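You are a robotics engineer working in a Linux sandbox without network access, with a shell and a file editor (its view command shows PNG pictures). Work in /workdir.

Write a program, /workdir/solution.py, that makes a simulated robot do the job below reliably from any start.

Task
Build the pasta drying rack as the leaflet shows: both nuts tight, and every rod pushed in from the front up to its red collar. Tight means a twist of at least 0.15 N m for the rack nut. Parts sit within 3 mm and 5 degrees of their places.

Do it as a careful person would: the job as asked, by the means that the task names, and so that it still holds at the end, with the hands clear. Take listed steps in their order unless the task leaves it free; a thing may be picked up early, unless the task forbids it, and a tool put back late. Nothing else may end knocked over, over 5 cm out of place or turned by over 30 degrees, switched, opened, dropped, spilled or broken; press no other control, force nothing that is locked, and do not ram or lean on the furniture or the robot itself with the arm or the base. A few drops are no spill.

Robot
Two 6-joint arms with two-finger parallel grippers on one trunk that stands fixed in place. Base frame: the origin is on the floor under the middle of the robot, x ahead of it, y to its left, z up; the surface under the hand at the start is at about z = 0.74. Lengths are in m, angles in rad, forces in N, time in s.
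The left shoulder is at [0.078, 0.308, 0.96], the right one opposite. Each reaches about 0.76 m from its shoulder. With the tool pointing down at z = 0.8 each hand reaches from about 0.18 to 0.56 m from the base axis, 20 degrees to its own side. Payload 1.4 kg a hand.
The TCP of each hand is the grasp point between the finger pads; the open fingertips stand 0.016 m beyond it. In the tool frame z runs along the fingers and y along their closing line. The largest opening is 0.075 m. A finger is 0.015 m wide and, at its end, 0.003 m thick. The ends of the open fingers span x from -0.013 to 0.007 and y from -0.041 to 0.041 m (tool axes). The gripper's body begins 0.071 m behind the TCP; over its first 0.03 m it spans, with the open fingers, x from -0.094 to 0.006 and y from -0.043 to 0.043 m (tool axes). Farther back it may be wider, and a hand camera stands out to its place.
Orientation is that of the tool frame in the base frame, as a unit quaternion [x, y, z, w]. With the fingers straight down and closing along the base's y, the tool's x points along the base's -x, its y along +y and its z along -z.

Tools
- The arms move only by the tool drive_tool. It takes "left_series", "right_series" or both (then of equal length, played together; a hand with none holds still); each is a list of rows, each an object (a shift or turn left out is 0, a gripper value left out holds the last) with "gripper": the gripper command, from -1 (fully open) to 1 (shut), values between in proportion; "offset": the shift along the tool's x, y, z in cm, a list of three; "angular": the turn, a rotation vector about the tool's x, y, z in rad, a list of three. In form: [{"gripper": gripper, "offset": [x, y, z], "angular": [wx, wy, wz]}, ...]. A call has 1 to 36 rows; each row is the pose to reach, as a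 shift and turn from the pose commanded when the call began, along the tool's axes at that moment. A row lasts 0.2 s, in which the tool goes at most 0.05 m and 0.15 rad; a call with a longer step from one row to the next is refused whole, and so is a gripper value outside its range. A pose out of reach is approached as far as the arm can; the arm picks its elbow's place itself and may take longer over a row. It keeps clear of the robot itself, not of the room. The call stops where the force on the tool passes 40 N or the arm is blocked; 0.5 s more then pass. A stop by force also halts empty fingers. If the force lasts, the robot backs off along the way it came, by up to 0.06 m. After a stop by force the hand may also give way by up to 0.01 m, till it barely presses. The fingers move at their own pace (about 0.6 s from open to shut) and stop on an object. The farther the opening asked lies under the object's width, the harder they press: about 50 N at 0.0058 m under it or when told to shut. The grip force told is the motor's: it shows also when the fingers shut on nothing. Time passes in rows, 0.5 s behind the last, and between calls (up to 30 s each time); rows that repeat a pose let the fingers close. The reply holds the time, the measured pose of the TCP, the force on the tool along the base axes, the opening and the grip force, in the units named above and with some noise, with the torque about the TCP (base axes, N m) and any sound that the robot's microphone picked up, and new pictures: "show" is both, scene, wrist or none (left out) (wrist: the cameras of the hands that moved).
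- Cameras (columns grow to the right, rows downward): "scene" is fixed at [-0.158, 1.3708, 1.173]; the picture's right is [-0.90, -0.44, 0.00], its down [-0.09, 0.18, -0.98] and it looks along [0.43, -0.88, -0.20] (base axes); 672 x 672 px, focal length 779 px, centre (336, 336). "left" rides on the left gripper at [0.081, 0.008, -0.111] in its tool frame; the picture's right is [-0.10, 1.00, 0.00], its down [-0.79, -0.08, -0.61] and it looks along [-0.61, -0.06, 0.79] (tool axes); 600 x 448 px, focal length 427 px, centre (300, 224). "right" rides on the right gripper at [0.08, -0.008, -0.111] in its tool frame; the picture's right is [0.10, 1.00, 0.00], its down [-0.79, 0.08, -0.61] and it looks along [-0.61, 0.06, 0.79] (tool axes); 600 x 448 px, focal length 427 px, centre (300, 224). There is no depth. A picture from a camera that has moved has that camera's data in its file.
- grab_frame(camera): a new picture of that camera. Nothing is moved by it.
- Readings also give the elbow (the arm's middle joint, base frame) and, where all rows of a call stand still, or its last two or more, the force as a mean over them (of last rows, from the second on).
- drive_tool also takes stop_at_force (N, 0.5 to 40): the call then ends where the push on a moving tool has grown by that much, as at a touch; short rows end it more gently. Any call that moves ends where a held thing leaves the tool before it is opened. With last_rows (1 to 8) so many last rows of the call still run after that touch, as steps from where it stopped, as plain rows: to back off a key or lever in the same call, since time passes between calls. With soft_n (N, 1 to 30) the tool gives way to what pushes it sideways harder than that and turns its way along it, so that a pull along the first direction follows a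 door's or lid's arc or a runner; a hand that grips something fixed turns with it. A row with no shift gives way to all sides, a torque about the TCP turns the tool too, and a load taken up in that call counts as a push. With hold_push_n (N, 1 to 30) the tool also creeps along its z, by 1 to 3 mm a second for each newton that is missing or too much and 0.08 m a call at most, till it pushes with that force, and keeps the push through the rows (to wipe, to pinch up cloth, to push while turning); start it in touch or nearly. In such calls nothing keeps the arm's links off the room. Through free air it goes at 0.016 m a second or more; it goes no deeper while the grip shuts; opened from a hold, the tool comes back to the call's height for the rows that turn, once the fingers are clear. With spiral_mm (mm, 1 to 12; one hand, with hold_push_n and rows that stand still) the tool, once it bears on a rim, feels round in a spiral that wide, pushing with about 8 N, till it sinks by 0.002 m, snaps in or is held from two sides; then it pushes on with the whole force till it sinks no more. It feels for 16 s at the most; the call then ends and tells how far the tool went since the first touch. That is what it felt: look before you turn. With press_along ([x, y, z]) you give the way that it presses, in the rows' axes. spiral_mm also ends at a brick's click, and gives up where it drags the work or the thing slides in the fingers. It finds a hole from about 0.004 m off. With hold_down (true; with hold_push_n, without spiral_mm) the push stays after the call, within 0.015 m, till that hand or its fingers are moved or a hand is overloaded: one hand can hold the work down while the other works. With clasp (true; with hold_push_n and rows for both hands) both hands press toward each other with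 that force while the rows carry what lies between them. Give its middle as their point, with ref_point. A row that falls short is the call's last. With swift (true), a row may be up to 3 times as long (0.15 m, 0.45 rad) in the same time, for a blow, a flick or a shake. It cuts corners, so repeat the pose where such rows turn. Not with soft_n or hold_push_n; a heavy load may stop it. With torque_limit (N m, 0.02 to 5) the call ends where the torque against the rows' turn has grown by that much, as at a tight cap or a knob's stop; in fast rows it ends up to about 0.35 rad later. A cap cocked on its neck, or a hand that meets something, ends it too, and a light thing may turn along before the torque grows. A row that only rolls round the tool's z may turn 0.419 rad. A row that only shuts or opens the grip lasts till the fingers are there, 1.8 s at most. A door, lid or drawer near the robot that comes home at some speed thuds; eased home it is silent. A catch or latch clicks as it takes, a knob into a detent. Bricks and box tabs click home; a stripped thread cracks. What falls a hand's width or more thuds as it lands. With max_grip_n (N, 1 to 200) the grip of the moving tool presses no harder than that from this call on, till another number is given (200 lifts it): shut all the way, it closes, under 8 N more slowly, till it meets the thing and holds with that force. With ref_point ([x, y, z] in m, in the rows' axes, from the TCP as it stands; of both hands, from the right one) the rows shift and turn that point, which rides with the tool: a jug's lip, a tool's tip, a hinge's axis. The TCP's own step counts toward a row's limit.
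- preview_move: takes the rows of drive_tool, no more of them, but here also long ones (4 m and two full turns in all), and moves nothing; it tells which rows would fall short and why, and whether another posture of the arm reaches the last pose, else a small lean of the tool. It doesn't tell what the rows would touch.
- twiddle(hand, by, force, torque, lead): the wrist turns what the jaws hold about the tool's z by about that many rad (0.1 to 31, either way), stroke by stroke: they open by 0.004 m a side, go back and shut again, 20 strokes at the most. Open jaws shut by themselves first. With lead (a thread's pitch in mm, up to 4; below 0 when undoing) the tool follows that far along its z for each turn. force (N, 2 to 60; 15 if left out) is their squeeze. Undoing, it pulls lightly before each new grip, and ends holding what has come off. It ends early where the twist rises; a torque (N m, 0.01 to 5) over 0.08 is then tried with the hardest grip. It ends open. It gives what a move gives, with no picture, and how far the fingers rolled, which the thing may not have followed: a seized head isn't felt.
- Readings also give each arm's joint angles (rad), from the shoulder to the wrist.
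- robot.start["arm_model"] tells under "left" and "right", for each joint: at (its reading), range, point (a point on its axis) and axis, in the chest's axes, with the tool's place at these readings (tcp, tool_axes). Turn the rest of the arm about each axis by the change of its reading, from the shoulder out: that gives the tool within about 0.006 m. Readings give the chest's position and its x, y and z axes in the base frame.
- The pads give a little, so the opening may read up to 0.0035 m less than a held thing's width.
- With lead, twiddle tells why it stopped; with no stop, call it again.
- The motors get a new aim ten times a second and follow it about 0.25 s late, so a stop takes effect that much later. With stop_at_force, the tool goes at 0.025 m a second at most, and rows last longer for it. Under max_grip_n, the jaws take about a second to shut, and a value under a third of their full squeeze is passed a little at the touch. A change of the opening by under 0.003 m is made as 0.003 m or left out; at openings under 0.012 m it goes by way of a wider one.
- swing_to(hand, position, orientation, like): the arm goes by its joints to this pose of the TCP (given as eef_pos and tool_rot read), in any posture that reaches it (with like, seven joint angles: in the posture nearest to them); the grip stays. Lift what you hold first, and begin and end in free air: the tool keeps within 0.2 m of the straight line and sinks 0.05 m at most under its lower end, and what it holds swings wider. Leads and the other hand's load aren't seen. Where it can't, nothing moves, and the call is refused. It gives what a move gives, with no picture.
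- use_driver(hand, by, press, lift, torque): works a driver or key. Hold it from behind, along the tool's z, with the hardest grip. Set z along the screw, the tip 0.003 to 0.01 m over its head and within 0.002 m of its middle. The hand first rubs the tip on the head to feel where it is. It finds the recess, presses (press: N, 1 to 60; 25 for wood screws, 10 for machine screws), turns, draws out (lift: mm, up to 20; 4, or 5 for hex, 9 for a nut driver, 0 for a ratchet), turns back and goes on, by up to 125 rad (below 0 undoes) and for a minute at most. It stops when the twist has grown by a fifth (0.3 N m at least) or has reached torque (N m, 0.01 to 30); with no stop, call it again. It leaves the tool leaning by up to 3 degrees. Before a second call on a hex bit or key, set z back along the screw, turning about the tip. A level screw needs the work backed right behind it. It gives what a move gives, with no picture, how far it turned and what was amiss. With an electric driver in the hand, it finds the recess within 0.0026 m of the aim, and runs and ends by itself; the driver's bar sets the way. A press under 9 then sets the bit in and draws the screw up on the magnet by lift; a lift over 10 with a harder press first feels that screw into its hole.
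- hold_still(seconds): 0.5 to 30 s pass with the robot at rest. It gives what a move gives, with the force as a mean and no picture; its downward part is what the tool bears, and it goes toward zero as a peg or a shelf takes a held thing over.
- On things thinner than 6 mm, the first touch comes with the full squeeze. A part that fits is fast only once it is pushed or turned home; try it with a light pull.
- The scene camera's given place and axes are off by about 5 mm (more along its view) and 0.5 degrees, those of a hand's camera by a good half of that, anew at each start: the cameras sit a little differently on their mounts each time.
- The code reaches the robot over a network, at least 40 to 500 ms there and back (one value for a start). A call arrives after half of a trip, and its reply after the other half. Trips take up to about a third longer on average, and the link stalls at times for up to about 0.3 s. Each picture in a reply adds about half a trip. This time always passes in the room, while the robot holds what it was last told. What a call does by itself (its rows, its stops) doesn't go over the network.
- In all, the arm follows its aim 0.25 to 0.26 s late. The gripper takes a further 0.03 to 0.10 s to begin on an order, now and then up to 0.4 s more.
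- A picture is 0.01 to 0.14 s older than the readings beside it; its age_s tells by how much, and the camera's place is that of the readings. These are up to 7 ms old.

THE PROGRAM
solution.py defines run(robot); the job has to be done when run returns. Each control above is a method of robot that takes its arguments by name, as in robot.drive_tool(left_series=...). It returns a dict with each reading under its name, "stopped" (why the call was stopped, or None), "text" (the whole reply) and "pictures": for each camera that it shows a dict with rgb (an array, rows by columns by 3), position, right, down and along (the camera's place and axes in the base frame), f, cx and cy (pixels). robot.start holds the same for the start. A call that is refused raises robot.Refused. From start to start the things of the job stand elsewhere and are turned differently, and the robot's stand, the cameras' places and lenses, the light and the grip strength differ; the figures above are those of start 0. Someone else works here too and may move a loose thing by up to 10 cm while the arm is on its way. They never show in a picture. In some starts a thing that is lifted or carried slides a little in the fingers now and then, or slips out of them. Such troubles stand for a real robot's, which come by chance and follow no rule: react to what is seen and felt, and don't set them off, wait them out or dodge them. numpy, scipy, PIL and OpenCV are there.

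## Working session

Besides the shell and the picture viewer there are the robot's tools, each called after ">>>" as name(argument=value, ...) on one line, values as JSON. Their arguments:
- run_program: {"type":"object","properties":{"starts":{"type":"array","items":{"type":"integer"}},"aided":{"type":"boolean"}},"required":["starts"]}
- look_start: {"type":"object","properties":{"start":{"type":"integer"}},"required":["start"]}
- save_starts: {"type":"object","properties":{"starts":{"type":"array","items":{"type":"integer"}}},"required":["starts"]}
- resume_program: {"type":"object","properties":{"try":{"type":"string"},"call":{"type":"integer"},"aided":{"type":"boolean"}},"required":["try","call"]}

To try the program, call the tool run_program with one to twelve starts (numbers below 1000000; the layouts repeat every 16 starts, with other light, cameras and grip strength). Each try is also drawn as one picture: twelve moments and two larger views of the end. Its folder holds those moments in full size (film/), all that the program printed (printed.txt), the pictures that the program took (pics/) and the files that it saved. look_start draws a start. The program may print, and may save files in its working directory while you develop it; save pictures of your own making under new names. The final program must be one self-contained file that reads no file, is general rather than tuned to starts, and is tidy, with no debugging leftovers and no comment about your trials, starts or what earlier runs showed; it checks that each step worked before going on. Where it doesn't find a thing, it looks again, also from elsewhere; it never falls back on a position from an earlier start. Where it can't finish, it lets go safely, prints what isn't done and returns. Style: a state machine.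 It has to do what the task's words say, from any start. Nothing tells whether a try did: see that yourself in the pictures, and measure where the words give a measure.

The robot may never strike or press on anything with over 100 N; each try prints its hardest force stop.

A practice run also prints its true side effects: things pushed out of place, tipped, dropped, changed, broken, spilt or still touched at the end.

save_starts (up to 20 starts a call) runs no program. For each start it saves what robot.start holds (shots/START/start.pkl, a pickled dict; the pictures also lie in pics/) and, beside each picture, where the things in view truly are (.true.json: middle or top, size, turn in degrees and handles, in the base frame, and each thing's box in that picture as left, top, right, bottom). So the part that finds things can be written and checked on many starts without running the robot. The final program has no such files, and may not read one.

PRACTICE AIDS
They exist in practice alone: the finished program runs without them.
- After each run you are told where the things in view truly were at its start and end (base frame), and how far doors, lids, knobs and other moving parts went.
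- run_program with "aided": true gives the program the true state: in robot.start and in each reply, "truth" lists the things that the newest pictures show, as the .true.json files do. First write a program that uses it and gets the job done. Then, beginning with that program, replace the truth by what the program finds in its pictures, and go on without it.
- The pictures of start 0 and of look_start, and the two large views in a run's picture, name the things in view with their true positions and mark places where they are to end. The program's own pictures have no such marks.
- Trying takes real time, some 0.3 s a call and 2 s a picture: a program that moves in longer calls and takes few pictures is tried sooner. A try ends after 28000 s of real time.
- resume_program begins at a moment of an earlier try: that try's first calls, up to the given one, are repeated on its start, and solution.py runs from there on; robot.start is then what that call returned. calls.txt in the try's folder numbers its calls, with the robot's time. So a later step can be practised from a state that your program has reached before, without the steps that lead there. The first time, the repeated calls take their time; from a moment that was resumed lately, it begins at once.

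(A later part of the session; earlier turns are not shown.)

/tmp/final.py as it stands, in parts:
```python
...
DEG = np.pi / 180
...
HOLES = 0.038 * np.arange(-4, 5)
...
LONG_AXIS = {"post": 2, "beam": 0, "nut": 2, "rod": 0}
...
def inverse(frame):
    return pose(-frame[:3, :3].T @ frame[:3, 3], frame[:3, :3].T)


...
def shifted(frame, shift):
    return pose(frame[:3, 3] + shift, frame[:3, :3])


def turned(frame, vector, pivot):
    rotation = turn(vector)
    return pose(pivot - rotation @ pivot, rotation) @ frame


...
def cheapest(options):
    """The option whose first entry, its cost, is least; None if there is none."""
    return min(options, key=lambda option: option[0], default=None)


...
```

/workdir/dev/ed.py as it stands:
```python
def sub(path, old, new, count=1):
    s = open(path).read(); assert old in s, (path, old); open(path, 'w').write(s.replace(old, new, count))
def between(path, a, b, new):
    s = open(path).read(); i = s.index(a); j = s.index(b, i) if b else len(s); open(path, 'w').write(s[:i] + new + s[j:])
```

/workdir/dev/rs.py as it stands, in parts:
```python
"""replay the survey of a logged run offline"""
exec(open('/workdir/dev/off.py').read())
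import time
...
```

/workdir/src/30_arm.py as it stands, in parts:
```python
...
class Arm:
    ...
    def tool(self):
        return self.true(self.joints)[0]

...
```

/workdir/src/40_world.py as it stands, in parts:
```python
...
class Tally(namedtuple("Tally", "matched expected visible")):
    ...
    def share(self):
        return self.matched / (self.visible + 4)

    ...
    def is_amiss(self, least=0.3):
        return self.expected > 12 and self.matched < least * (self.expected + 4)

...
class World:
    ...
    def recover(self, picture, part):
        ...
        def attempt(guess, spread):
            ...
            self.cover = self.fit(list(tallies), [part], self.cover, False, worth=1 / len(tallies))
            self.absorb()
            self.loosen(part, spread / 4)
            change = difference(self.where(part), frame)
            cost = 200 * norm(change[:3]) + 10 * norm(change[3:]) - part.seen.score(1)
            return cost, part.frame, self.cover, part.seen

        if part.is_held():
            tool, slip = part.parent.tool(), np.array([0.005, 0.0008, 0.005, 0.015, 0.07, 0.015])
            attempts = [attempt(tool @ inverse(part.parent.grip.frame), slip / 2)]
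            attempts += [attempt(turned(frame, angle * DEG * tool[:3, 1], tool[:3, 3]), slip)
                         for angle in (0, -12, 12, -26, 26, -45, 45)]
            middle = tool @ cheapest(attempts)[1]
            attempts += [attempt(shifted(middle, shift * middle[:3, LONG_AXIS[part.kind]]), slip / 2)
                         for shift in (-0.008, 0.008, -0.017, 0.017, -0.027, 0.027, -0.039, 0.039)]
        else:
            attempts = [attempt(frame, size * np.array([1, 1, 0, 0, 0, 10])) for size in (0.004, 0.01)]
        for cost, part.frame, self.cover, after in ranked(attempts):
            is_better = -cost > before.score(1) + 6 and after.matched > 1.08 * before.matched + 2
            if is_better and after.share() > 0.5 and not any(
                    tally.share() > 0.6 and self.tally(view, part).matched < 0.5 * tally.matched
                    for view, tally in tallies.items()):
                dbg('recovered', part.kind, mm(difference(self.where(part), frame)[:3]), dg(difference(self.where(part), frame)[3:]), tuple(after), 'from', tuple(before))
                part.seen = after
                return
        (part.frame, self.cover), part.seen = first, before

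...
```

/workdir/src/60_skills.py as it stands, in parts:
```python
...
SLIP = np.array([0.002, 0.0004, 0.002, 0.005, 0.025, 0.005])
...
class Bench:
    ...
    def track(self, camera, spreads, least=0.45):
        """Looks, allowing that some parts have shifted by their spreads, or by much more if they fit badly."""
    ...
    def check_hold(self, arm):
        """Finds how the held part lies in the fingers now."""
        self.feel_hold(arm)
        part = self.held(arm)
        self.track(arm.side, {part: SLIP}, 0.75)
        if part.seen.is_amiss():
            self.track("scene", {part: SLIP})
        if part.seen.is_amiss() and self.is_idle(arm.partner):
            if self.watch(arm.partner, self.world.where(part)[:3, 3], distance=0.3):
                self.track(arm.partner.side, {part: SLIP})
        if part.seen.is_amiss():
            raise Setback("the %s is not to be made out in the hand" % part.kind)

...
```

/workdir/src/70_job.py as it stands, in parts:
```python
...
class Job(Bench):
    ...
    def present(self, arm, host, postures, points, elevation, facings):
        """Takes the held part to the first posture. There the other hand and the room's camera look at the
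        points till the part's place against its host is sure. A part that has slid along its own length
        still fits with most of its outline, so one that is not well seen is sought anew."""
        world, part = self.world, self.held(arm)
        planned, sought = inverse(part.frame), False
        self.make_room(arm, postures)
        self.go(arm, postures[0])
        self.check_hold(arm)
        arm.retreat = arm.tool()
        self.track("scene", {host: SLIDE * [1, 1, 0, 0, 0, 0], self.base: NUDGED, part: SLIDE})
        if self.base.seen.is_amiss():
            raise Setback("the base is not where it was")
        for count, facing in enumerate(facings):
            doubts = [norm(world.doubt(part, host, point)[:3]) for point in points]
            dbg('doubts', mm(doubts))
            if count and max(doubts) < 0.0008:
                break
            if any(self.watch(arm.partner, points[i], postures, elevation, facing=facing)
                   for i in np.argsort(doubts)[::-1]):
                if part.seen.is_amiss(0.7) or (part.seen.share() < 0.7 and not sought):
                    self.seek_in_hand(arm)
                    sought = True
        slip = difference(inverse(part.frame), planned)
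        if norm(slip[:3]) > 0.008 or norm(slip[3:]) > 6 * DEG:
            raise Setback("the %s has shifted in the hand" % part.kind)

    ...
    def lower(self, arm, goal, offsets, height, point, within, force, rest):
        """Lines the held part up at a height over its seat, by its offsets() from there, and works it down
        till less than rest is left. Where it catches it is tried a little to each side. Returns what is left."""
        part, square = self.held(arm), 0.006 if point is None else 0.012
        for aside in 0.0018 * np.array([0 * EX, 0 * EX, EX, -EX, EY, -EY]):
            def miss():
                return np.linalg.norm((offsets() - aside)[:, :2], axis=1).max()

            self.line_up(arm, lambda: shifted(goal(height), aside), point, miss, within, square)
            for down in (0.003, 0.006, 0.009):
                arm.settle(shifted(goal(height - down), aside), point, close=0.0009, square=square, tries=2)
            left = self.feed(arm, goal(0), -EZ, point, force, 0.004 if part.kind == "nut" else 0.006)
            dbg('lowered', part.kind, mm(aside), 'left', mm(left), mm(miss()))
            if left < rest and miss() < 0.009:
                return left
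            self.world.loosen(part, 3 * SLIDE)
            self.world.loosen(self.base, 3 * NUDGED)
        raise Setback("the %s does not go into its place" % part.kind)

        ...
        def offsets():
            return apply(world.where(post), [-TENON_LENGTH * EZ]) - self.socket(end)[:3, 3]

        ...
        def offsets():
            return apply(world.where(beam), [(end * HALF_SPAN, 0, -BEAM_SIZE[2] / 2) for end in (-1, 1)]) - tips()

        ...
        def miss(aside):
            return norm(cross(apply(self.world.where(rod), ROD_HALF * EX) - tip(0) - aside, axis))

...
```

```bash
cd /workdir && sed -n 420,640p src/70_job.py
```

```text
                raise Setback("the %s hand lost the nut" % arm.side)

        self.glide(arm, goal(yaws[-1]), pace=0.4)
        for count in itertools.count(1):
            regrip(yaws[0], 14)
            self.glide(arm, *map(goal, yaws[1:]), pace=1.1, push=-1.5 * EZ)
            gap -= PITCH * (yaws[0] - yaw_now()) / (2 * np.pi)
            dbg('stroke', count, 'gap', mm(gap), mm(difference(arm.tool(), goal(yaws[-1]))[:3]), mm(arm.opening), arm.torque[2])
            if arm.torque[2] > 0.15 or gap < -0.5 * PITCH:
                regrip(yaws[len(yaws) // 2 - 1], 200)
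                if self.wring(arm, goal, yaw_now):
                    break
                gap -= PITCH / 12
            if gap < -4 * PITCH:
                raise Setback("the nut does not get tight")
            if count % 5 == 0:
                self.world.put(nut, shifted(self.nut_seat(post), max(0, gap) * EZ), SLIDE * [1, 1, 3, 1, 1, 0], post)
                self.track(arm.side, {self.base: NUDGED})
        self.world.put(nut, self.nut_seat(post), SLIDE * [1, 1, 7, 1, 1, 0], post)
        self.let_go(arm, shifted(arm.tool(), 0.028 * EZ))
        self.track(arm.side, {self.beam: SLIDE / 2, self.base: NUDGED})
        nut.placed = True

    @staticmethod
    def wring(arm, goal, yaw_now):
        """Twists the nut in the hand with well over the torque that is asked for. Returns whether it withstood."""
        first, twist, torques = yaw_now(), 0.4, [0, 0]
        while twist < 1.25 and torques[-1] < 0.42 and first - yaw_now() < 30 * DEG:
            before = yaw_now()
            arm.lean(arm.solve(goal(before), arm.joints), 0 * EZ, rows=4, twist=-twist)
            torques.append(arm.torque[2])
            dbg('   wring', twist, dg(before - yaw_now()), arm.torque[2])
            twist += 0.1 * (before - yaw_now() < 1.5 * DEG)
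        arm.lean(arm.solve(goal(yaw_now()), arm.joints), 0 * EZ)
        return twist > 1.25 or torques[-1] >= 0.42 or min(torques[-2:]) > 0.33

    # ---- rods

    def rod_seat(self, hole):
        return self.world.where(self.beam) @ pose(hole * EX, turn(-np.pi / 2 * EZ))

    def hole_of(self, part):
        """The hole that a part sticks in, if it is such a rod."""
        for hole in HOLES if part.kind == "rod" and self.beam.placed else ():
            x, y, z = apply(inverse(self.world.where(part)) @ self.rod_seat(hole), -BEAM_SIZE[1] / 2 * EX)
            if np.hypot(y, z) < 0.007 and abs(x) < ROD_HALF - 0.003:
                return hole
        return None

    def rod_way(self, arm, grip, least, rod, hole):
        seat = self.rod_seat(hole)
        away = -(ROD_STROKE + 0.012) * seat[:3, 0]
        return grip.frame[0, 3] < COLLAR_BACK and self.seating(arm, grip, least, rod, seat, away, self.ROLLS)

    def fit_rod(self):
        """The holes are filled from the ends inward, each with the rod that lies farthest to its side."""
        filled = [rod.frame[0, 3] for rod in self.rods if rod.placed]
        holes = [hole for hole in HOLES if all(abs(place - hole) > 0.01 for place in filled)]
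        side = next((arm.sign for arm in self.arms if self.held(arm)), -1 if holes[0] < 0.01 else 1)
        rod = self.choose(self.rods, lambda place: -side * place[1] + 0.1 * self.whim())
        hole = min(holes, key=lambda hole: -side * hole + 0.03 * self.whim())
        arm, (_, postures, roll) = self.fetch(rod, lambda *choice: self.rod_way(*choice, rod, hole))
        dbg('rod', hole, arm.side, 'roll', dg(rotvec(roll[:3, :3])[0]))

        def goal(out):
            return self.rod_seat(hole) @ pose(-out * EX) @ roll @ inverse(rod.frame)

        mouth = apply(self.rod_seat(hole), -(BEAM_SIZE[1] / 2 + 0.004) * EX)
        self.present(arm, self.beam, postures, [mouth], 25, [-arm.sign * EY - 0.5 * EX])
        self.thread_rod(arm, hole, goal)
        self.push_rod(arm, hole, goal)

    def rod_out(self, arm, hole):
        """How far the held rod would be from home if the frame stood upright."""
        return -(inverse(self.rod_seat(hole)) @ self.world.where(self.held(arm)))[0, 3]

    def sway(self, arm, hole):
        """How far the held rod has pushed the beam back, and how far it is from home in it. The frame leans at
        the least push, so this shows a rod that catches long before the arm feels it."""
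        world, rod, upright = self.world, self.held(arm), self.rod_seat(hole)
        for camera in (arm.partner.side, "scene"):
            beam, frame = world.probe(camera, {self.beam: (LEAN, self.socket(0)), rod: (SLIP, None)})
            tally = sum((part.seen for part in world.known() if part.placed), UNSEEN)
            if tally.matched > 40 and not tally.is_amiss():
                sway = (beam - world.where(self.beam))[:3, 3] @ upright[:3, 0]
                return sway, sway - (inverse(upright) @ frame)[0, 3]
        raise Setback("the frame is not to be made out")

    def thread_rod(self, arm, hole, goal):
        """Creeps into the hole with the rod's tip. A touch there bends the wrist aside, so the tip is aimed a
        little to the other side of the middle, and elsewhere if it catches."""
        rod, axis = self.held(arm), self.rod_seat(hole)[:3, 0]

        def tip(depth):
            return apply(self.rod_seat(hole), (depth - BEAM_SIZE[1] / 2) * EX)

        def miss(aside):
            return norm(cross(apply(self.world.where(rod), ROD_HALF * EX) - tip(0) - aside, axis))

        across = unit(cross(axis, arm.jacobian(arm.joints, tip(0))[:3] @ arm.give(arm.joints, axis, tip(0))))
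        for against, beside in ((1, 0), (2, 0), (1, 1.3), (1, -1.3), (0, 0)):
            aside = 0.001 * (against * cross(across, axis) + beside * across)
            self.line_up(arm, lambda: shifted(goal(ROD_STROKE + 0.004), aside), tip(-0.004) + aside,
                         lambda: miss(aside), 0.001)
            for depth in (-0.001, 0.002, 0.005, 0.008, 0.011):
                off = aside * ramp(depth, 0.008, 0.002)
                arm.settle(shifted(goal(ROD_STROKE - depth), off), tip(depth) + off, close=0.0009, square=0.02, tries=2)
                dbg('   creep', mm(depth), mm(apply(inverse(self.rod_seat(hole)) @ self.world.where(rod), ROD_HALF * EX) + [0.015, 0, 0]), arm.force)
            _, out = self.sway(arm, hole)
            dbg('threaded', mm(aside), 'depth', mm(ROD_STROKE - self.rod_out(arm, hole)), mm(ROD_STROKE - out), 'sway', mm(_))
            if out < ROD_STROKE - 0.006:
                return
        raise Setback("the rod does not go into its hole")

    def push_rod(self, arm, hole, goal):
        """Slides the held rod in till its collar is at the beam and leans the frame a little."""
        sway, out, self.pushed = 0.0, self.rod_out(arm, hole), True
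        for stage in (0.105, 0.08, 0.055, 0.03, 0.015, 0.005, -0.0015, -0.0035, -0.0055, -0.0075):
            if stage < self.rod_out(arm, hole):
                self.glide(arm, goal(stage), pace=0.3)
                arm.settle(goal(stage if stage < 0 else self.rod_out(arm, hole)), close=0.0011, square=0.03, tries=2)
                sway, out = self.sway(arm, hole)
                dbg('stage', mm(stage), 'sway', mm(sway), 'out', mm(out), mm((inverse(self.rod_seat(hole)) @ self.world.where(self.held(arm)))[:3, 3]))
                if sway > 0.007 and stage > 0.02:
                    raise Setback("the rod catches in its hole")
                if stage < 0.02 and (sway > 0.0045 or (sway > 0.0006 and out < 0.001)):
                    break
        if sway > 0.003:
            arm.settle(goal(self.rod_out(arm, hole) + sway - 0.002), close=0.001, square=0.03, tries=3)
        self.feel_hold(arm)
        self.leave_rod(arm, hole, max(0, out))

    def leave_rod(self, arm, hole, out):
        """Lets go of a rod that should stand out so far, and sees whether it is home."""
        rod, spread = self.held(arm), [0.003 + min(abs(out), 0.006) / 2, 0.0004, 0.0004, 0, 0.012, 0.012]
        rod.placed = out - self.release(arm, self.rod_seat(hole) @ pose(-out * EX), spread, self.beam)[0] < 0.0015

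    def press_rod(self):
        """Takes a rod that stands out of its hole behind the collar and pushes it home."""
        world, options = self.world, []
        rod = next(rod for rod in self.rods if rod.parent is self.beam and not rod.placed)
        hole = HOLES[np.abs(HOLES - rod.frame[0, 3]).argmin()]
        seat = self.rod_seat(hole)
        frame = seat @ pose((inverse(seat) @ world.where(rod))[0, 3] * EX)
        world.put(rod, frame, SLIDE, self.beam)
        for arm, grip, roll in itertools.product(self.arms, grips_of("rod"), self.ROLLS):
            first, last = frame @ roll @ grip.frame, seat @ roll @ grip.frame
            found = grip.frame[0, 3] < COLLAR_BACK and self.reach(
                self.room(arm, grip.opening, ignore=[rod]), [first @ BACK, first, last, last @ BACK], -0.001)
            if found:
                options.append((grip.cost + found[0] + abs(roll[2, 1]) + self.whim(), arm, grip, roll, found[1]))
        if not options:
            raise Setback("neither arm reaches a rod that stands out")
        _, arm, grip, roll, postures = cheapest(options)
        self.make_room(arm, postures)
        self.watch(arm.partner, apply(seat, -BEAM_SIZE[1] / 2 * EX), postures, 25, facing=-arm.sign * EY - 0.5 * EX)
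        self.grasp(arm, rod, grip, roll)
        self.push_rod(arm, hole, lambda out: self.rod_seat(hole) @ pose(-out * EX) @ roll @ inverse(rod.frame))
        if not rod.placed:
            raise Setback("a rod does not go in up to its collar")

    # ---- the last look

    def check(self):
        """Looks the rack over, and takes up again whatever is not home."""
        world, parts, pictures = self.world, self.rods + self.nuts, []

        def doubt():
            for part in parts:
                spread = [0.003, 0, 0, 0, 0.004, 0.004] if part.kind == "rod" else [0, 0, 0.001, 0, 0, 0]
                world.loosen(part, spread, world.where(part))

        world.loosen(self.beam, LEAN / 2, self.socket(0))
        world.look("scene")
        for arm in self.arms:
            self.park(arm.partner)
            for place, elevation in ((0.04, 55), (0.13, 50), (HALF_SPAN, 10)):
                doubt()
                target = apply(world.where(self.beam), (arm.sign * place, 0.02, 0.01))
                pictures += filter(None, [self.watch(arm, target, elevation=elevation)])
        doubt()
        world.cover = world.fit(pictures, parts, world.cover, False, worth=0.2)
        world.absorb()
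        for part in parts:
            out = part.frame[1, 3] if part.kind == "rod" else part.frame[2, 3] - POST_LENGTH - BEAM_SIZE[2]
            dbg('check', part.kind, tuple(part.seen), mm(out))
            part.placed = out < (0.0018 if part.kind == "rod" else THREAD / 2)
            if part.seen.is_amiss():
                world.lose(part)
        self.checked = all(part.placed for part in parts)
        if not self.checked:
            raise Setback("a part is not home")

    def set_upright(self):
        """Takes the frame by a nut and stands it upright, since it may stick where a rod has leaned it."""
        self.pushed, lean = False, self.beam.frame[1, 3]
        dbg('upright', mm(lean))
        nut, arm, yaws = self.reach_nut(self.nuts)
        goal = self.nut_seat(nut.parent) @ pose(0.0005 * EZ, turn(yaws[-1] * EZ)) @ arm.grip.frame
        self.checked = False
        self.glide(arm, goal, pace=0.4)
        arm.settle(goal, square=0.03, tries=3)
        arm.set_fingers(0, 7)
        arm.settle(shifted(goal, -(lean + 0.0012 * np.sign(lean)) * self.socket(0)[:3, 1]), close=0.0005, square=0.03)
        self.let_go(arm, shifted(arm.tool(), 0.028 * EZ))


def run(robot):
    Job(robot).run()
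```

```bash
cd /workdir && sed -n 1,312p src/40_world.py
```

```text
# ---------------------------------------------------------------- the filter

class Tally(namedtuple("Tally", "matched expected visible")):
    """Points of an outline: those that were found, that should have been found, and that were in view."""

    def share(self):
        return self.matched / (self.visible + 4)

    def score(self, fine=0.5):
        return self.matched - fine * (self.expected - self.matched)

    def is_amiss(self, least=0.3):
        return self.expected > 12 and self.matched < least * (self.expected + 4)

    def __add__(self, other):
        return Tally(*(int(a + b) for a, b in zip(self, other)))


UNSEEN = Tally(0, 0, 0)


class Part:
    """frame is relative to parent: None (the world), an arm's tool or another part. seen tells of the last picture."""

    def __init__(self, kind, block):
        self.kind, self.block, self.shapes = kind, block, shapes_of(kind)
        self.solids = [shape for shape in self.shapes if shape.half is not None]
        self.cloud = np.vstack([np.zeros(3)] + [apply(shape.frame, shape.cloud()) for shape in self.solids])
        self.parent = self.frame = self.last_pose = None
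        self.seen, self.placed, self.haunts = UNSEEN, False, False

    def is_held(self):
        return isinstance(self.parent, Arm)


class World:
    """One Kalman filter over the errors of arms and cameras and the poses of the parts."""
    COUNTS = {"base": 1, "beam": 1, "rest": 1, "post": 2, "nut": 2, "rod": len(HOLES), "fingers": 1}

    def __init__(self, robot):
        self.robot = robot
        size = len(Arm.ERROR_MEAN)
        self.blocks = {"left": slice(0, size), "right": slice(size, 2 * size), "scene": slice(2 * size, 2 * size + 6)}
        kinds = [kind for kind, count in self.COUNTS.items() for _ in range(count)]
        self.parts = [Part(kind, slice(2 * size + 6 * i, 2 * size + 6 * i + 6)) for i, kind in enumerate(kinds, 1)]
        self.state = np.r_[Arm.ERROR_MEAN, Arm.ERROR_MEAN, np.zeros(6 + 6 * len(kinds))]
        self.cover = np.diag(np.r_[Arm.ERROR_SPREAD, Arm.ERROR_SPREAD, 0.006, 0.006, 0.012, [0.01] * 3,
                                   np.full(6 * len(kinds), 0.01)] ** 2)
        self.arms = {side: Arm(robot, side, self.state[self.blocks[side]]) for side in SIDES}
        for side, other in (SIDES, SIDES[::-1]):
            self.arms[side].partner = self.arms[other]
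        self.first_belief = self.state.copy(), self.cover.copy()
        self.casts = {camera: Picture(camera, data).colour_cast() for camera, data in robot.start["pictures"].items()}

    def all(self, kind):
        return [part for part in self.parts if part.kind == kind]

    def known(self):
        return [part for part in self.parts if part.frame is not None]

    def where(self, thing):
        if thing is None:
            return np.eye(4)
        if isinstance(thing, Arm):
            return thing.tool()
        return self.where(thing.parent) @ thing.frame @ nudge(self.state[thing.block])

    def sensitivity(self, thing):
        """The thing's twist for a change in each entry of the state."""
        if isinstance(thing, Part):
            result = self.sensitivity(thing.parent)
            result[:, thing.block] = adjoint(self.where(thing))
            return result
        result = np.zeros((6, len(self.state)))
        if thing is not None:
            result[:, self.blocks[thing.side]] = thing.sensitivity(thing.joints, thing.play)
        return result

    def doubt(self, thing, other, point):
        """Standard deviations (world axes) of the place and turn of thing, at a point, against other."""
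        slopes = adjoint(pose(-np.asarray(point))) @ (self.sensitivity(thing) - self.sensitivity(other))
        return np.sqrt(np.diag(slopes @ self.cover @ slopes.T))

    def put(self, part, frame, spread, parent=None):
        """Starts a part afresh at a world pose, with these standard deviations."""
        part.parent, part.frame = parent, inverse(self.where(parent)) @ frame
        self.cover[part.block] = self.cover[:, part.block] = 0
        self.loosen(part, np.maximum(spread, 2e-5))

    def loosen(self, part, spread, about=None):
        """Adds to a part's doubt, along and about the axes of a frame. Left out, these are the axes of
        the tool that holds the part, or else the world's."""
        frame = self.where(part)
        if about is None:
            about = part.parent.tool() if part.is_held() else pose(frame[:3, 3])
        axes = adjoint(inverse(frame) @ about) * spread
        self.cover[part.block, part.block] += axes @ axes.T

    def relabel(self, part, symmetry):
        """Describes the part by another of its symmetric poses."""
        axes = np.kron(np.eye(2), symmetry[:3, :3].T)
        part.frame = part.frame @ symmetry
        self.cover[part.block] = axes @ self.cover[part.block]
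        self.cover[:, part.block] = self.cover[:, part.block] @ axes.T

    def lose(self, part):
        """Gives up a part's place, and the places of the parts on it. One of the rack still counts as an obstacle."""
        for child in self.known():
            if child.parent is part:
                self.lose(child)
        part.last_pose, part.haunts = self.where(part), isinstance(part.parent, Part)
        part.parent, part.frame, part.placed = None, None, False

    def age(self):
        """Slop is forgotten as the joints move."""
        for side, arm in self.arms.items():
            index = np.arange(len(self.state))[self.blocks[side]][Arm.SLOP]
            keep = np.exp(-arm.travel / 0.15)
            self.state[index] *= keep
            self.cover[index] *= keep[:, None]
            self.cover[:, index] *= keep
            self.cover[index, index] += (1 - keep ** 2) * Arm.ERROR_SPREAD[Arm.SLOP] ** 2
            arm.travel[:] = 0

    def locate(self, picture):
        """Sets the picture's camera pose from the state and returns its sensitivity."""
        arm, block = self.arms.get(picture.camera), self.blocks[picture.camera]
        result = np.zeros((6, len(self.state)))
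        if arm:
            picture.frame = arm.true(*picture.posture)[0] @ arm.camera_seat()
            result[:, block] = arm.sensitivity(*picture.posture)
        else:
            picture.frame = picture.told @ nudge(self.state[block])
        result[:, block.stop - 6:block.stop] = adjoint(picture.frame)
        return result

    def grab(self, camera):
        picture = Picture(camera, self.robot.grab_frame(camera=camera)["pictures"][camera], self.casts[camera])
        arm = self.arms.get(camera)
        if arm:
            joints = arm.solve(picture.told @ inverse(arm.seat), arm.joints, arm.nominal, margin=-0.1)
            arm.note(arm.joints if joints is None else joints)
            picture.posture = arm.joints, arm.play
        self.age()
        self.locate(picture)
        self.mask(picture)
        return picture

    def probe(self, camera, spreads):
        """Where a new picture puts parts that may have given way for now. The filter stays as it is."""
        picture = self.grab(camera)
        state, cover, frames = self.state.copy(), self.cover.copy(), [part.frame for part in self.parts]
        for part, spread in spreads.items():
            self.loosen(part, *spread)
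        self.update(picture, slacks=[0])
        result = [self.where(part) for part in spreads]
        self.state[:], self.cover = state, cover
        for part, frame in zip(self.parts, frames):
            part.frame = frame
        return result

    def mask(self, picture):
        hulls = [solid.corners(np.eye(4)) for solid in ROBOT_STAND]
        for side, arm in self.arms.items():
            pieces = arm.hulls()
            hulls += [apply(frame, hull.points) for frame, hull in (pieces[:7] if side == picture.camera else pieces)]
        picture.mask_out(hulls)

    def look(self, camera):
        picture = self.grab(camera)
        self.update(picture)
        return picture

    def edge_points(self, picture, part, frames):
        """For each of the part's shapes: pixels, depths, normals and twist slopes of its visible outline."""
        eye, to_camera = picture.frame[:3, 3], inverse(picture.frame)
        for shape in part.shapes:
            frame = frames[part] @ shape.frame
            pieces = shape.outline(apply(inverse(frame), eye)) if shape.kind else []
            if not pieces:
                continue
            points, along, out = (np.vstack(column) for column in zip(*pieces))
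            points, along, out = apply(frame, points), along @ frame[:3, :3].T, out @ frame[:3, :3].T
            seen = apply(to_camera, points)
            keep = picture.is_free(picture.project(seen), seen[:, 2])
            for other, other_frame in frames.items():
                for solid in other.solids if keep.any() and self.may_hide(other_frame, other, eye, points) else ():
                    if solid is not shape and (shape.outer or other is not part):
                        local = inverse(other_frame @ solid.frame)
                        keep &= ~solid.hides(apply(local, eye), apply(local, points))
            if keep.any():
                points, seen = points[keep], seen[keep]
                plane = cross(points - eye, along[keep])
                plane *= np.sign((plane * out[keep]).sum(1))[:, None]
                size = np.linalg.norm((plane @ picture.frame[:3, :2]), axis=1, keepdims=True) + 1e-12
                slope = plane / size * picture.focal / seen[:, 2:]
                yield (picture.project(seen), seen[:, 2], plane @ picture.frame[:3, :2] / size, shape,
                       np.hstack([slope, cross(points, slope)]))

    @staticmethod
    def may_hide(frame, part, eye, points):
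        rays = unit(points - eye)
        way = frame[:3, 3] - eye
        return (way @ way - (rays @ way) ** 2).min() < (part.cloud ** 2).sum(1).max() * 1.1

    def fit(self, pictures, parts, cover, live, prior=None, widest=60, worth=1.0):
        """Moves the state so that the outlines fit the pictures, narrowing the search as it firms up.

        The cameras of live pictures move with the state; other pictures tell of the parts alone.
        Returns the new covariance."""
        prior, weight = self.state.copy() if prior is None else prior, np.linalg.inv(cover)
        narrowing, system, finished = 1.0, weight, False
        while not finished:
            cameras = [self.locate(picture) if live else None for picture in pictures]
            frames = {part: self.where(part) for part in self.known()}
            found = []
            for part, (picture, camera) in itertools.product(parts, zip(pictures, cameras)):
                edges = list(self.edge_points(picture, part, frames))
                if not edges:
                    continue
                relative = self.sensitivity(part) - (camera if live else self.sensitivity(part.parent))
                slopes = np.vstack([edge[4] for edge in edges])
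                blur = np.sqrt(((slopes @ (relative @ cover @ relative.T)) * slopes).sum(1))
                reach = np.maximum(3, narrowing * np.clip(3 * blur, 4, widest))
                pieces = np.split(reach, np.cumsum([len(edge[0]) for edge in edges])[:-1])
                offsets, scores, blind = (np.concatenate(column) for column in zip(*(
                    picture.find_edges(*edge[:4], piece) for edge, piece in zip(edges, pieces))))
                found.append((part, reach, relative, slopes, offsets, scores, blind))
            finished = all(entry[1].max() <= 3 for entry in found)
            step = np.zeros(len(prior))
            for share in np.geomspace(0.6, 0.22, 5):
                system, pull = weight.copy(), weight @ (prior - self.state)
                for part in parts:
                    part.seen = UNSEEN
                for part, reach, relative, slopes, offsets, scores, blind in found:
                    width, rows = np.maximum(0.8, share * reach), np.arange(len(slopes))
                    misses = offsets - (slopes @ (relative @ step))[:, None]
                    trust = scores / (1 + (misses / width[:, None]) ** 2) ** 2
                    best, hits = trust.argmax(1), ((scores > 0.2) & (np.abs(misses) < 1.5)).any(1)
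                    part.seen += hits.sum(), (hits | ~blind).sum(), len(rows)
                    weighted = slopes.T * trust[rows, best] / np.maximum(1, width) ** 2 / (1 + len(rows) / 60)
                    system += relative.T @ (weighted @ slopes) @ relative
                    pull += relative.T @ (weighted @ offsets[rows, best])
                step = np.linalg.solve(system, pull)
            self.state += step
            narrowing *= 0.6
        cover = np.linalg.inv(weight + worth * (system - weight))
        return (cover + cover.T) / 2

    def update(self, picture, slacks=(0, 0.012)):
        """Takes in a new picture. If it fits badly, a much less certain arm is tried as well."""
        parts, prior, results = self.known(), self.state.copy(), []
        for slack in slacks:
            self.state[:], cover = prior, self.cover.copy()
            if picture.camera in self.arms:
                index = np.arange(len(prior))[self.blocks[picture.camera]][Arm.SLOP]
                cover[index, index] += slack ** 2
            cover = self.fit([picture], parts, cover, True)
            tallies = [part.seen for part in parts]
            total = sum(tallies, UNSEEN)
            results.append((total.matched * (0.9 if slack else 1), self.state.copy(), cover, tallies))
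            if total.matched >= 0.75 * total.expected or picture.camera not in self.arms:
                break
        _, self.state[:], self.cover, tallies = max(results, key=lambda result: result[0])
        for part, tally in zip(parts, tallies):
            part.seen = tally
        self.absorb()
        self.locate(picture)

    def fit_seat(self, arm, pictures):
        """Corrects the seat of a hand's camera by where the open fingers show in its pictures."""
        fingers, picture = self.all("fingers")[0], self.grab(arm.side)
        picture.image = np.max([picture.image] + [other.image for other in pictures], 0)
        picture.mask_out([])
        self.put(fingers, arm.tool(), [0.0004] * 3 + [0.003] * 3, arm)
        self.cover = self.fit([picture], [fingers], self.cover, True, widest=25)
        dbg('seat', arm.side, mm(arm.errors[22:]), fingers.seen)
        self.state[fingers.block] = 0
        fingers.parent = fingers.frame = None
        self.first_belief = self.state.copy(), self.cover.copy()

    def aim(self, picture):
        """Fits the room's camera alone, from guess after guess, since a rod in a row is easily taken for the next."""
        block, prior, cover, results = self.blocks["scene"], self.state.copy(), 1e-9 * np.eye(len(self.state)), []
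        tilts = sorted(itertools.product(np.arange(-3, 4) * 0.011, repeat=2), key=lambda tilt: np.hypot(*tilt))
        guesses = [self.state[block].copy()] + [(0, 0, 0, *tilt, 0) for tilt in tilts]
        prior[block], cover[block, block] = 0, self.first_belief[1][block, block]
        for guess in guesses:
            self.state[block] = guess
            self.fit([picture], self.known(), cover, True, prior, 12)
            tally = sum((part.seen for part in self.known()), UNSEEN)
            results.append((-tally.matched, self.state[block].copy()))
            dbg('aim', mm(guess), mm(self.state[block]), tally)
            if not tally.is_amiss(0.75):
                break
        self.state[:], self.state[block] = prior, cheapest(results)[1]

    def calibrate(self, pictures, widest):
        """Fits the arms, the cameras and the parts on the table to all pictures at once, from the first belief on."""
        prior, self.cover = self.first_belief[0], self.first_belief[1].copy()
        for part in self.known():
            self.put(part, self.where(part), [0.03, 0.03, 0.0002, 0.001, 0.001, 0.1])
        self.cover = self.fit(pictures, self.known(), self.cover, True, prior, widest, 0.1)
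        self.absorb()
        for picture in pictures:
            self.locate(picture)

    def tally(self, picture, part):
        self.fit([picture], [part], 1e-12 * np.eye(len(self.state)), False)
        return part.seen

    def recover(self, picture, part):
```

```bash
cd /workdir && sed -n 280,356p src/60_skills.py; cat dev/ed.py dev/final.py
```

```text
    def find_parts(self, plan):
        """Finds the parts as they are laid out: in their holders, or on the table."""
        missing = {part.kind for part in self.world.parts if part.frame is None}
        if "post" in missing:
            layers = plan.evidence(["wood"], TABLE + np.array([0.04, 0.065, 0.09, 0.13, 0.17]))
            for a, b in itertools.combinations(plan.spots((layers.min(0) + layers.mean(0)) / 2, 0.012, 0.2)[:4], 2):
                if abs(norm(a - b) - 0.18) < 0.02:
                    yaw = heading(a - b)
                    for place in (a, b):
                        self.admit("post", [flat(*place, TABLE + REST_SIZE[2], yaw)], STANDING, plan.pictures)
                    self.admit("rest", [flat(*(a + b) / 2, TABLE + REST_SIZE[2] / 2, yaw)], LYING, plan.pictures)
        if "beam" in missing:
            score, place, yaw = plan.bar(plan.evidence(["wood"], [TABLE + 0.018])[0], *BEAM_SIZE[:2])
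            if score > 0.6:
                self.admit("beam", [flat(*place, TABLE + BEAM_SIZE[2] / 2, yaw)], LYING, plan.pictures)
        if "nut" in missing:
            for place in plan.spots(plan.evidence(["green"], [TABLE + 0.014])[0], 0.012, 0.0):
                self.admit("nut", [flat(*place, TABLE, 0)], LYING, plan.pictures)
        if "rod" in missing:
            wood, red = (plan.evidence([kind], [ROD_LEVEL])[0] for kind in ("wood", "red"))
            collar = (COLLAR_BACK + COLLAR_FRONT) / 2
            for place in plan.spots(red, 0.005, -0.5):
                near = place + np.array(list(itertools.product((-0.002, 0, 0.002), repeat=2)))
                score, place, yaw = plan.bar(np.maximum(wood, red), 2 * ROD_HALF, ROD_RADIUS, near, -collar)
                if score > 0.6:
                    self.admit("rod", [flat(*place, ROD_LEVEL, yaw) @ pose(-collar * EX)],
                               [0.003, 0.003, 0.0003, 0.002, 0.002, 2 * DEG], plan.pictures)

    def missing(self):
        return [part for part in self.world.parts if part.frame is None and part.kind in MASS]

    def first_look(self):
        """Finds the base, and with it the gross errors of the arms; then the other parts and the fine ones."""
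        world = self.world
        for arm in self.arms:
            self.go(arm, self.homes[arm], MAX_OPENING)
        pictures = [world.grab("scene")]
        for arm in self.arms:
            for view in self.FIRST_VIEWS:
                joints = self.posture(arm, view, np.array([-0.01, 0, 0.03]) * self.whim())
                path = joints is not None and Space(world, arm).route(joints)
                if path:
                    self.travel(arm, path, MAX_OPENING)
                    pictures.append(world.grab(arm.side))
            self.park(arm)
            world.fit_seat(arm, [picture for picture in pictures if picture.camera == arm.side])
        self.find_base(Map(pictures))
        world.calibrate(pictures, 60)
        for widest in (15, 8):
            self.find_parts(Map(pictures))
            world.aim(pictures[0])
            world.calibrate(pictures, widest)
        return pictures

    def explore(self, pictures, around, count):
        """Adds pictures of the least seen places on the table near around, and yields after each."""
        places = np.array(list(itertools.product((0.2, 0.31, 0.42, 0.53, 0.62), np.arange(-0.55, 0.56, 0.11))))
        remote = np.linalg.norm(places[:, None] - np.array(around)[:, :2], axis=2).min(1) / 0.2
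        for _ in range(count):
            best = np.argmin(Map(pictures).views(places) + remote)
            remote[best] += 1
            for arm in sorted(filter(self.is_idle, self.arms), key=lambda arm: -arm.sign * places[best, 1]):
                picture = self.watch(arm, np.r_[places[best], TABLE], elevation=65, distance=0.3)
                if picture:
                    pictures.append(picture)
                    yield
                    break

    def inspect(self, place, distance):
        """Pictures of a place from several sides."""
        pictures = []
        for arm in sorted(filter(self.is_idle, self.arms), key=lambda arm: norm(arm.points[0] - place)):
            if len(pictures) < 3:
                self.park(arm.partner)
                for swing, elevation in ((-50, 45), (50, 45), (0, 65))[:3 - len(pictures)]:
                    facing = turn(swing * DEG * EZ) @ (arm.points[0] - place)
def sub(path, old, new, count=1):
    s = open(path).read(); assert old in s, (path, old); open(path, 'w').write(s.replace(old, new, count))
def between(path, a, b, new):
    s = open(path).read(); i = s.index(a); j = s.index(b, i) if b else len(s); open(path, 'w').write(s[:i] + new + s[j:])
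"""strip the dbg lines, and lint a little"""
import ast, glob, re, sys, builtins
text = ''.join(open(f).read() for f in sorted(glob.glob('/workdir/src/*.py')))
text = ''.join(l for l in text.splitlines(True) if not re.match(r'\s*dbg\(', l))
assert not re.search(r'\b(dbg|mm|dg|dump_job)\(', text)
open(sys.argv[1], 'w').write(text)
tree = ast.parse(text)
for f in ast.walk(tree):
    if isinstance(f, ast.FunctionDef):
        stores = {n.id for n in ast.walk(f) if isinstance(n, ast.Name) and isinstance(n.ctx, ast.Store)} | {a.arg for a in f.args.args}
        loads = {n.id for n in ast.walk(f) if isinstance(n, ast.Name) and isinstance(n.ctx, ast.Load)}
        if stores - loads - {'_', 'self'}: print('unused in', f.name, stores - loads - {'_', 'self'})
names = [n.name for n in ast.walk(tree) if isinstance(n, (ast.FunctionDef, ast.ClassDef))]
names += [n.id for s in tree.body if isinstance(s, ast.Assign) for n in ast.walk(s) if isinstance(n, ast.Name) and isinstance(n.ctx, ast.Store)]
names += [n.attr for n in ast.walk(tree) if isinstance(n, ast.Attribute) and isinstance(n.ctx, ast.Store)]
for n in set(names):
    if len(re.findall(r'\b%s\b' % n, text)) < 2 and not n.startswith('__'): print('never used', n)
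long = [(i + 1, len(l)) for i, l in enumerate(text.splitlines()) if len(l) > 120]
print(len(text.splitlines()), 'lines; over 120:', long)
```

```bash
cd /workdir && cp -r src dev/src_ctx10 && grep -n "LONG_AXIS =" src/*.py && cat > /tmp/e1.py <<'EOF'
import sys; sys.path.insert(0, '/workdir/dev')
from ed import *
W, S, J = '/workdir/src/40_world.py', '/workdir/src/60_skills.py', '/workdir/src/70_job.py'
sub(W, '''"rod": len(HOLES), "fingers": 1}
''', '''"rod": len(HOLES), "fingers": 1}
    # How far a part is sought in the fingers: turned (degrees), and slid along itself. The beam's holes repeat.
    SOUGHT = {"post": (45, 0.04), "beam": (45, 0.018), "rod": (45, 0.03), "nut": (1.5, 0)}
''')
between(W, '''            tool, slip = part.parent.tool()''', '''        else:
            attempts = [attempt(frame, size''', '''            tool, (most_turn, most_slide) = part.parent.tool(), self.SOUGHT[part.kind]
            slip = np.array([0.005, 0.0008, 0.005, 0.015, min(0.07, most_turn * DEG), 0.015])
            attempts = [attempt(tool @ inverse(part.parent.grip.frame), slip / 2)]
            attempts += [attempt(turned(frame, angle * DEG * tool[:3, 1], tool[:3, 3]), slip)
                         for angle in (0, -12, 12, -26, 26, -45, 45) if abs(angle) < most_turn + 1]
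            middle = tool @ cheapest(attempts)[1]
            attempts += [attempt(shifted(middle, sign * slide * middle[:3, LONG_AXIS[part.kind]]), slip / 2)
                         for slide in (0.008, 0.017, 0.027, 0.039) if slide < most_slide for sign in (-1, 1)]
''')
sub(W, "if is_better and after.share() > 0.5 and not any(", "if is_better and after.share() > max(0.5, before.share()) and not any(")
sub(S, '''        self.track(arm.side, {part: SLIP}, 0.75)
        if part.seen.is_amiss():
            self.track("scene"''', '''        self.track(arm.side, {part: SLIP}, 0.4 if part.kind == "nut" else 0.75)
        if part.seen.is_amiss():
            self.track("scene"''')
sub(J, '''                if part.seen.is_amiss(0.7) or (part.seen.share() < 0.7 and not sought):
''', '''                is_dim = part.kind != "nut" and part.seen.matched < 0.7 * part.seen.visible
                if part.seen.is_amiss(0.7) or (is_dim and not sought):
''')
sub(J, "            if left < rest and miss() < 0.009:", "            if left < rest and miss() < 0.009 and np.ptp(offsets()[:, 2]) < 0.012:")
EOF
python3 /tmp/e1.py && sed -n 312,350p src/40_world.py && grep -n "feed left\|lowered\|SETBACK\|=====" runs/040_start147/dbg.txt | sed -n 1,120p
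```

```text
src/10_base.py:39:LONG_AXIS = {"post": 2, "beam": 0, "nut": 2, "rod": 0}
        return part.seen

    def recover(self, picture, part):
        """Seeks a part that fits badly farther off, and moves it there if it then fits clearly better.
        For a held part, which may have turned and slid between the fingers, the other cameras have a say."""
        tallies = {picture: part.seen}
        for camera in self.casts if part.is_held() else ():
            if camera != picture.camera:
                other = self.look(camera)
                tallies[other] = part.seen
        frame, first, before = self.where(part), (part.frame, self.cover), sum(tallies.values(), UNSEEN)

        def attempt(guess, spread):
            self.cover = first[1].copy()
            self.put(part, guess, spread, part.parent)
            self.cover = self.fit(list(tallies), [part], self.cover, False, worth=1 / len(tallies))
            self.absorb()
            self.loosen(part, spread / 4)
            change = difference(self.where(part), frame)
            cost = 200 * norm(change[:3]) + 10 * norm(change[3:]) - part.seen.score(1)
            return cost, part.frame, self.cover, part.seen

        if part.is_held():
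            tool, (most_turn, most_slide) = part.parent.tool(), self.SOUGHT[part.kind]
            slip = np.array([0.005, 0.0008, 0.005, 0.015, min(0.07, most_turn * DEG), 0.015])
            attempts = [attempt(tool @ inverse(part.parent.grip.frame), slip / 2)]
            attempts += [attempt(turned(frame, angle * DEG * tool[:3, 1], tool[:3, 3]), slip)
                         for angle in (0, -12, 12, -26, 26, -45, 45) if abs(angle) < most_turn + 1]
            middle = tool @ cheapest(attempts)[1]
            attempts += [attempt(shifted(middle, sign * slide * middle[:3, LONG_AXIS[part.kind]]), slip / 2)
                         for slide in (0.008, 0.017, 0.027, 0.039) if slide < most_slide for sign in (-1, 1)]
        else:
            attempts = [attempt(frame, size * np.array([1, 1, 0, 0, 0, 10])) for size in (0.004, 0.01)]
        for cost, part.frame, self.cover, after in ranked(attempts):
            is_better = -cost > before.score(1) + 6 and after.matched > 1.08 * before.matched + 2
            if is_better and after.share() > max(0.5, before.share()) and not any(
                    tally.share() > 0.6 and self.tally(view, part).matched < 0.5 * tally.matched
                    for view, tally in tallies.items()):
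                dbg('recovered', part.kind, mm(difference(self.where(part), frame)[:3]), dg(difference(self.where(part), frame)[3:]), tuple(after), 'from', tuple(before))
1:===== SURVEY call 0 t 0.0
22:===== SHIFT call 39 t 68.7
24:===== POST call 39 t 68.7
48:   feed left 15.8 force 0.0 [-1.2  0.5  2.5]
49:   feed left 15.9 force 0.0 [-1.2  1.1  4.2]
50:   feed left 15.2 force 2.5 [-2.4 -0.2  5.7]
51:   feed left 4.7 force 5.0 [3.  0.3 2.5]
52:   feed left -0.9 force 5.0 [-0.1  0.3  7.7]
53:lowered post [0. 0. 0.] left -0.9 3.5
58:===== POST call 88 t 170.9
84:   feed left 16.6 force 0.0 [-2.9 -1.8  2. ]
85:   feed left 16.4 force 0.0 [-2.   0.7  4.8]
86:   feed left 15.5 force 2.5 [-1.3 -0.8  6.8]
87:   feed left 14.9 force 5.0 [-0.9  1.4  8.8]
88:   feed left 13.8 force 7.5 [-3.8 -1.3 10.6]
89:lowered post [0. 0. 0.] left 13.0 1.8
94:   feed left 17.3 force 0.0 [-3.  -1.4  4.7]
95:   feed left 17.1 force 0.0 [-0.8 -0.2  4.4]
96:   feed left 16.4 force 2.5 [-1.9 -1.3  5.7]
97:   feed left 15.5 force 5.0 [-5.  -1.7  7.4]
98:   feed left 14.8 force 7.5 [-5.1 -2.7  9.8]
99:lowered post [0. 0. 0.] left 13.9 2.5
106:   feed left 17.2 force 0.0 [-3.5 -0.1  5.1]
107:   feed left 17.5 force 0.0 [ 0.4 -0.4  4.1]
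108:   feed left 16.4 force 2.5 [-2.4  0.1  5.2]
109:   feed left 15.4 force 5.0 [ 1.9 -0.1  9.2]
110:   feed left 14.6 force 7.5 [-0.4  0.4 10.4]
111:lowered post [1.8 0.  0. ] left 13.4 1.0
116:   feed left 13.1 force 0.0 [0.8 0.2 1.7]
117:   feed left 8.2 force 0.0 [-2.6  0.8  0.7]
118:   feed left 3.9 force 0.0 [-1.9  0.6  2.9]
119:   feed left 1.8 force 0.0 [0.9 0.7 1.3]
120:   feed left 1.5 force 0.0 [0.7 1.2 3.5]
121:   feed left 0.3 force 2.5 [0.1 1.3 4.7]
122:lowered post [-1.8 -0.  -0. ] left 0.3 1.4
127:===== BEAM call 208 t 330.7
162:!!!!! SETBACK BEAM the beam has shifted in the hand call 253
163:===== RECOVER call 253 t 470.4
166:===== BEAM call 259 t 484.6
183:   feed left 37.0 force 0.0 [-1.  -1.6  1.5]
184:   feed left 36.9 force 0.0 [-0.2  0.  -0.2]
185:   feed left 30.9 force 2.5 [-0.2 -0.4  3.4]
186:   feed left 29.6 force 2.5 [-0.2  0.3  4.8]
187:   feed left 22.8 force 5.0 [-0.4  0.8  7.6]
188:   feed left 18.9 force 5.0 [1. 1. 8.]
189:   feed left 18.0 force 5.0 [-2.3 -2.3 10.2]
190:   feed left 6.7 force 7.5 [-0.3  0.1 11.3]
191:   feed left 1.2 force 7.5 [-0.7  0.3 12.8]
192:   feed left 0.1 force 7.5 [-0.5  1.2 11.8]
193:lowered beam [0. 0. 0.] left 0.1 4.4
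198:!!!!! SETBACK BEAM the beam did not stay in its place call 300
199:===== RECOVER call 300 t 539.5
201:===== SEARCH call 306 t 562.2
238:===== BEAM call 325 t 630.3
277:   feed left 32.4 force 0.0 [ 1.4 -2.3 -0.4]
278:   feed left 28.3 force 0.0 [0.1 0.  0.6]
279:   feed left 23.8 force 0.0 [-1.   2.9  0.8]
280:   feed left 20.1 force 0.0 [ 0.6 -1.9  0.6]
281:   feed left 16.2 force 0.0 [0.9 0.2 0.6]
282:   feed left 12.0 force 0.0 [ 1.4 -2.6 -1. ]
283:   feed left 7.5 force 0.0 [-1.4  1.   0.5]
284:   feed left 3.0 force 0.0 [-0.5 -1.  -0.2]
285:   feed left 1.4 force 0.0 [0.  1.1 2.3]
286:   feed left 1.7 force 0.0 [-0.8 -0.5  0.5]
287:   feed left -0.1 force 2.5 [ 3.2 -2.   0. ]
288:lowered beam [0. 0. 0.] left -0.1 0.4
293:===== NUT call 395 t 792.8
318:   feed left 7.2 force 0.0 [ 4.2 -0.7  2.1]
319:   feed left 6.8 force 0.0 [ 2.2 -1.7  4.3]
320:   feed left 6.6 force 2.5 [ 4.1 -0.9  7.5]
321:lowered nut [0. 0. 0.] left 6.0 2.2
326:===== TIGHTEN call 436 t 889.4
364:===== NUT call 551 t 1199.4
368:!!!!! SETBACK NUT the nut is not where it was call 554
369:===== RECOVER call 554 t 1210.0
371:===== SEARCH call 559 t 1222.4
392:===== NUT call 568 t 1242.4
419:   feed left 9.0 force 0.0 [ 3.9 -0.9 -0.4]
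420:   feed left 8.6 force 0.0 [0.8 0.5 3.5]
421:   feed left 7.2 force 2.5 [-0.3 -0.7  6.1]
422:   feed left 7.2 force 2.5 [0.  0.5 6.1]
423:lowered nut [0. 0. 0.] left 6.4 0.9
428:===== TIGHTEN call 616 t 1327.5
467:===== ROD call 735 t 1678.3
508:===== ROD call 789 t 1764.3
552:===== ROD call 844 t 1871.5
596:===== ROD call 900 t 1977.5
642:===== ROD call 959 t 2114.9
686:===== ROD call 1013 t 2214.4
731:===== ROD call 1077 t 2315.7
772:===== ROD call 1125 t 2414.1
818:===== ROD call 1179 t 2556.6
859:===== CHECK call 1230 t 2667.8
```

```bash
cd /workdir && grep -H "^recovered" runs/0[34]*/dbg.txt | python3 -c "
import sys,re
n=0
for l in sys.stdin:
    m=re.findall(r'\((\d+), (\d+), (\d+)\)',l)
    if len(m)<2: continue
    a,b=[list(map(int,x)) for x in m[-2:]]
    n+=1
    if a[0]/(a[2]+4)<=b[0]/(b[2]+4): print(l.strip())
print(n)
"; grep -h "lowered beam" runs/040*/dbg.txt; sed -n 140,166p runs/040_start147/dbg.txt
```

```text
runs/036_start113/dbg.txt:recovered rod [2.9 0.2 0.9] [ 0.02 -0.04  0.03] (100, 122, 150) from (100, 122, 150)
runs/036_start114/dbg.txt:recovered rod [-0.   0.2 -0.9] [0.   0.13 0.05] (84, 92, 142) from (84, 92, 141)
runs/036_start114/dbg.txt:recovered rod [ 3.9 -0.6  0.5] [-0.04 -0.24  0.03] (97, 126, 132) from (97, 126, 132)
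runs/036_start120/dbg.txt:recovered rod [ 6.4  0.6 -0.3] [0.   0.02 0.01] (96, 114, 164) from (96, 115, 158)
runs/036_start124/dbg.txt:recovered post [ -0.7 -27.8  -5. ] [-10.61   0.23  -0.21] (53, 54, 83) from (56, 63, 85)
runs/036_start124/dbg.txt:recovered post [ -1.2 -19.  -17.1] [-6.8   0.54 -0.03] (55, 57, 91) from (55, 60, 89)
runs/038_start137/dbg.txt:recovered post [-17.   -2.5  -0.6] [-0.87  5.71 -0.16] (90, 93, 113) from (90, 94, 113)
runs/038_start141/dbg.txt:recovered beam [4.1 1.  2.3] [-0.56  0.41  0.79] (110, 129, 134) from (95, 106, 115)
runs/040_start144/dbg.txt:recovered rod [1.1 0.5 2.5] [ 0.03 -1.52  0.34] (47, 59, 76) from (40, 56, 60)
runs/040_start147/dbg.txt:recovered beam [-0.9 38.3 -0.3] [ 0.11 -0.24  0.23] (87, 100, 105) from (65, 72, 72)
159
lowered beam [0. 0. 0.] left 0.4 0.6
lowered beam [0. 0. 0.] left -1.2 1.2
lowered beam [0. 0. 0.] left -0.1 0.7
lowered beam [0. 0. 0.] left 0.1 4.4
lowered beam [0. 0. 0.] left -0.1 0.4
lowered beam [0. 0. 0.] left -0.3 1.2
lowered beam [0. 0. 0.] left -0.0 0.5
lowered beam [0. 0. 0.] left -0.9 1.1
lowered beam [0. 0. 0.] left -0.7 0.4
lowered beam [0. 0. 0.] left 0.1 0.5
lowered beam [0. 0. 0.] left 0.4 0.5
lowered beam [0. 0. 0.] left -1.0 0.2
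lowered beam [0. 0. 0.] left 0.4 0.4
  pic 44 c226 scene jump [-0.   0.  -0.1] [-0. -0. -0.] 0.3s base:48/56/56 beam:50/52/72 rest:89/89/89 post:45/45/62,90/93/95 nut:23/26/26,24/27/27
  pic 45 c230 right jump [-0.2 -0.1  0.5] [ 0.07 -0.11  0.  ] 0.2s base:27/27/27 beam:59/62/70 rest:54/54/54 post:29/31/39
confirm beam (59, 62, 70)
  pic 46 c232 right jump [-0.2  0.1  0.1] [ 0.04 -0.    0.04] 0.2s base:24/24/24 beam:47/50/60 rest:54/54/54 post:20/24/34
confirm beam (47, 50, 60)
grasp beam right width 23.8 miss [1.  0.1 0. ]
  pic 47 c239 right jump [-0.1  0.2  0.3] [ 0.07 -0.04  0.07] 0.3s base:30/30/30 beam:33/37/38 rest:55/55/55 post:9/11/12
  pic 48 c243 right jump [ 0.3 -0.3  0.5] [-0.08 -0.11  0.05] 0.2s beam:35/38/38 post:1/1/1
  pic 49 c244 scene jump [ 0.  -0.  -0.1] [-0. -0. -0.] 0.2s base:46/48/48 beam:50/51/59 rest:89/89/89 post:2/2/2,93/94/95 nut:23/26/26,24/27/27
doubts [1.9 1.6]
watch left off 0.0 rise 22 0
  pic 50 c246 left jump [ 0.  -0.1  0.6] [ 0.02 -0.02 -0.06] 0.1s beam:69/72/72 rest:41/44/44 post:18/18/18
doubts [1.5 1.3]
watch left off -23.66 rise 10 0
  pic 51 c248 left jump [ 0.  -0.   0.1] [-0.02 -0.07  0.06] 0.1s beam:71/73/73 rest:1/1/1 post:25/25/25
doubts [1.3 1.1]
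watch left off 16.34 rise 10 0
  pic 52 c250 left jump [0.7 0.  0. ] [-0.01 -0.1  -0.06] 0.2s base:16/20/20 beam:8/8/8 post:44/48/52,23/24/24 nut:21/25/25
  pic 53 c251 left jump [ 0.1 -0.  -0. ] [-0.    0.   -0.02] 0.4s base:15/19/19 beam:8/8/8 post:44/48/52,22/23/24 nut:21/25/25
  pic 54 c252 scene jump [-0.  -0.  -0.1] [-0. -0. -0.] 0.2s base:48/56/56 beam:24/26/26 rest:89/89/89 post:55/55/71,80/81/83 nut:23/26/26,24/27/27
  pic 55 c253 right jump [0. 0. 0.] [ 0.01 -0.    0.03] 0.2s beam:33/38/38 post:1/1/1
recovered beam [-0.9 38.3 -0.3] [ 0.11 -0.24  0.23] (87, 100, 105) from (65, 72, 72)
!!!!! SETBACK BEAM the beam has shifted in the hand call 253
===== RECOVER call 253 t 470.4
  pic 56 c258 right jump [-0.1  0.1  0.1] [ 0.03 -0.01  0.05] 0.3s beam:40/40/40 post:1/1/1
  pic 57 c259 scene jump [-0.  0. -0.] [-0. -0. -0.] 0.2s base:46/48/48 beam:43/59/68 rest:89/89/89 post:2/2/2,92/93/95 nut:23/26/26,24/27/27
===== BEAM call 259 t 484.6
```

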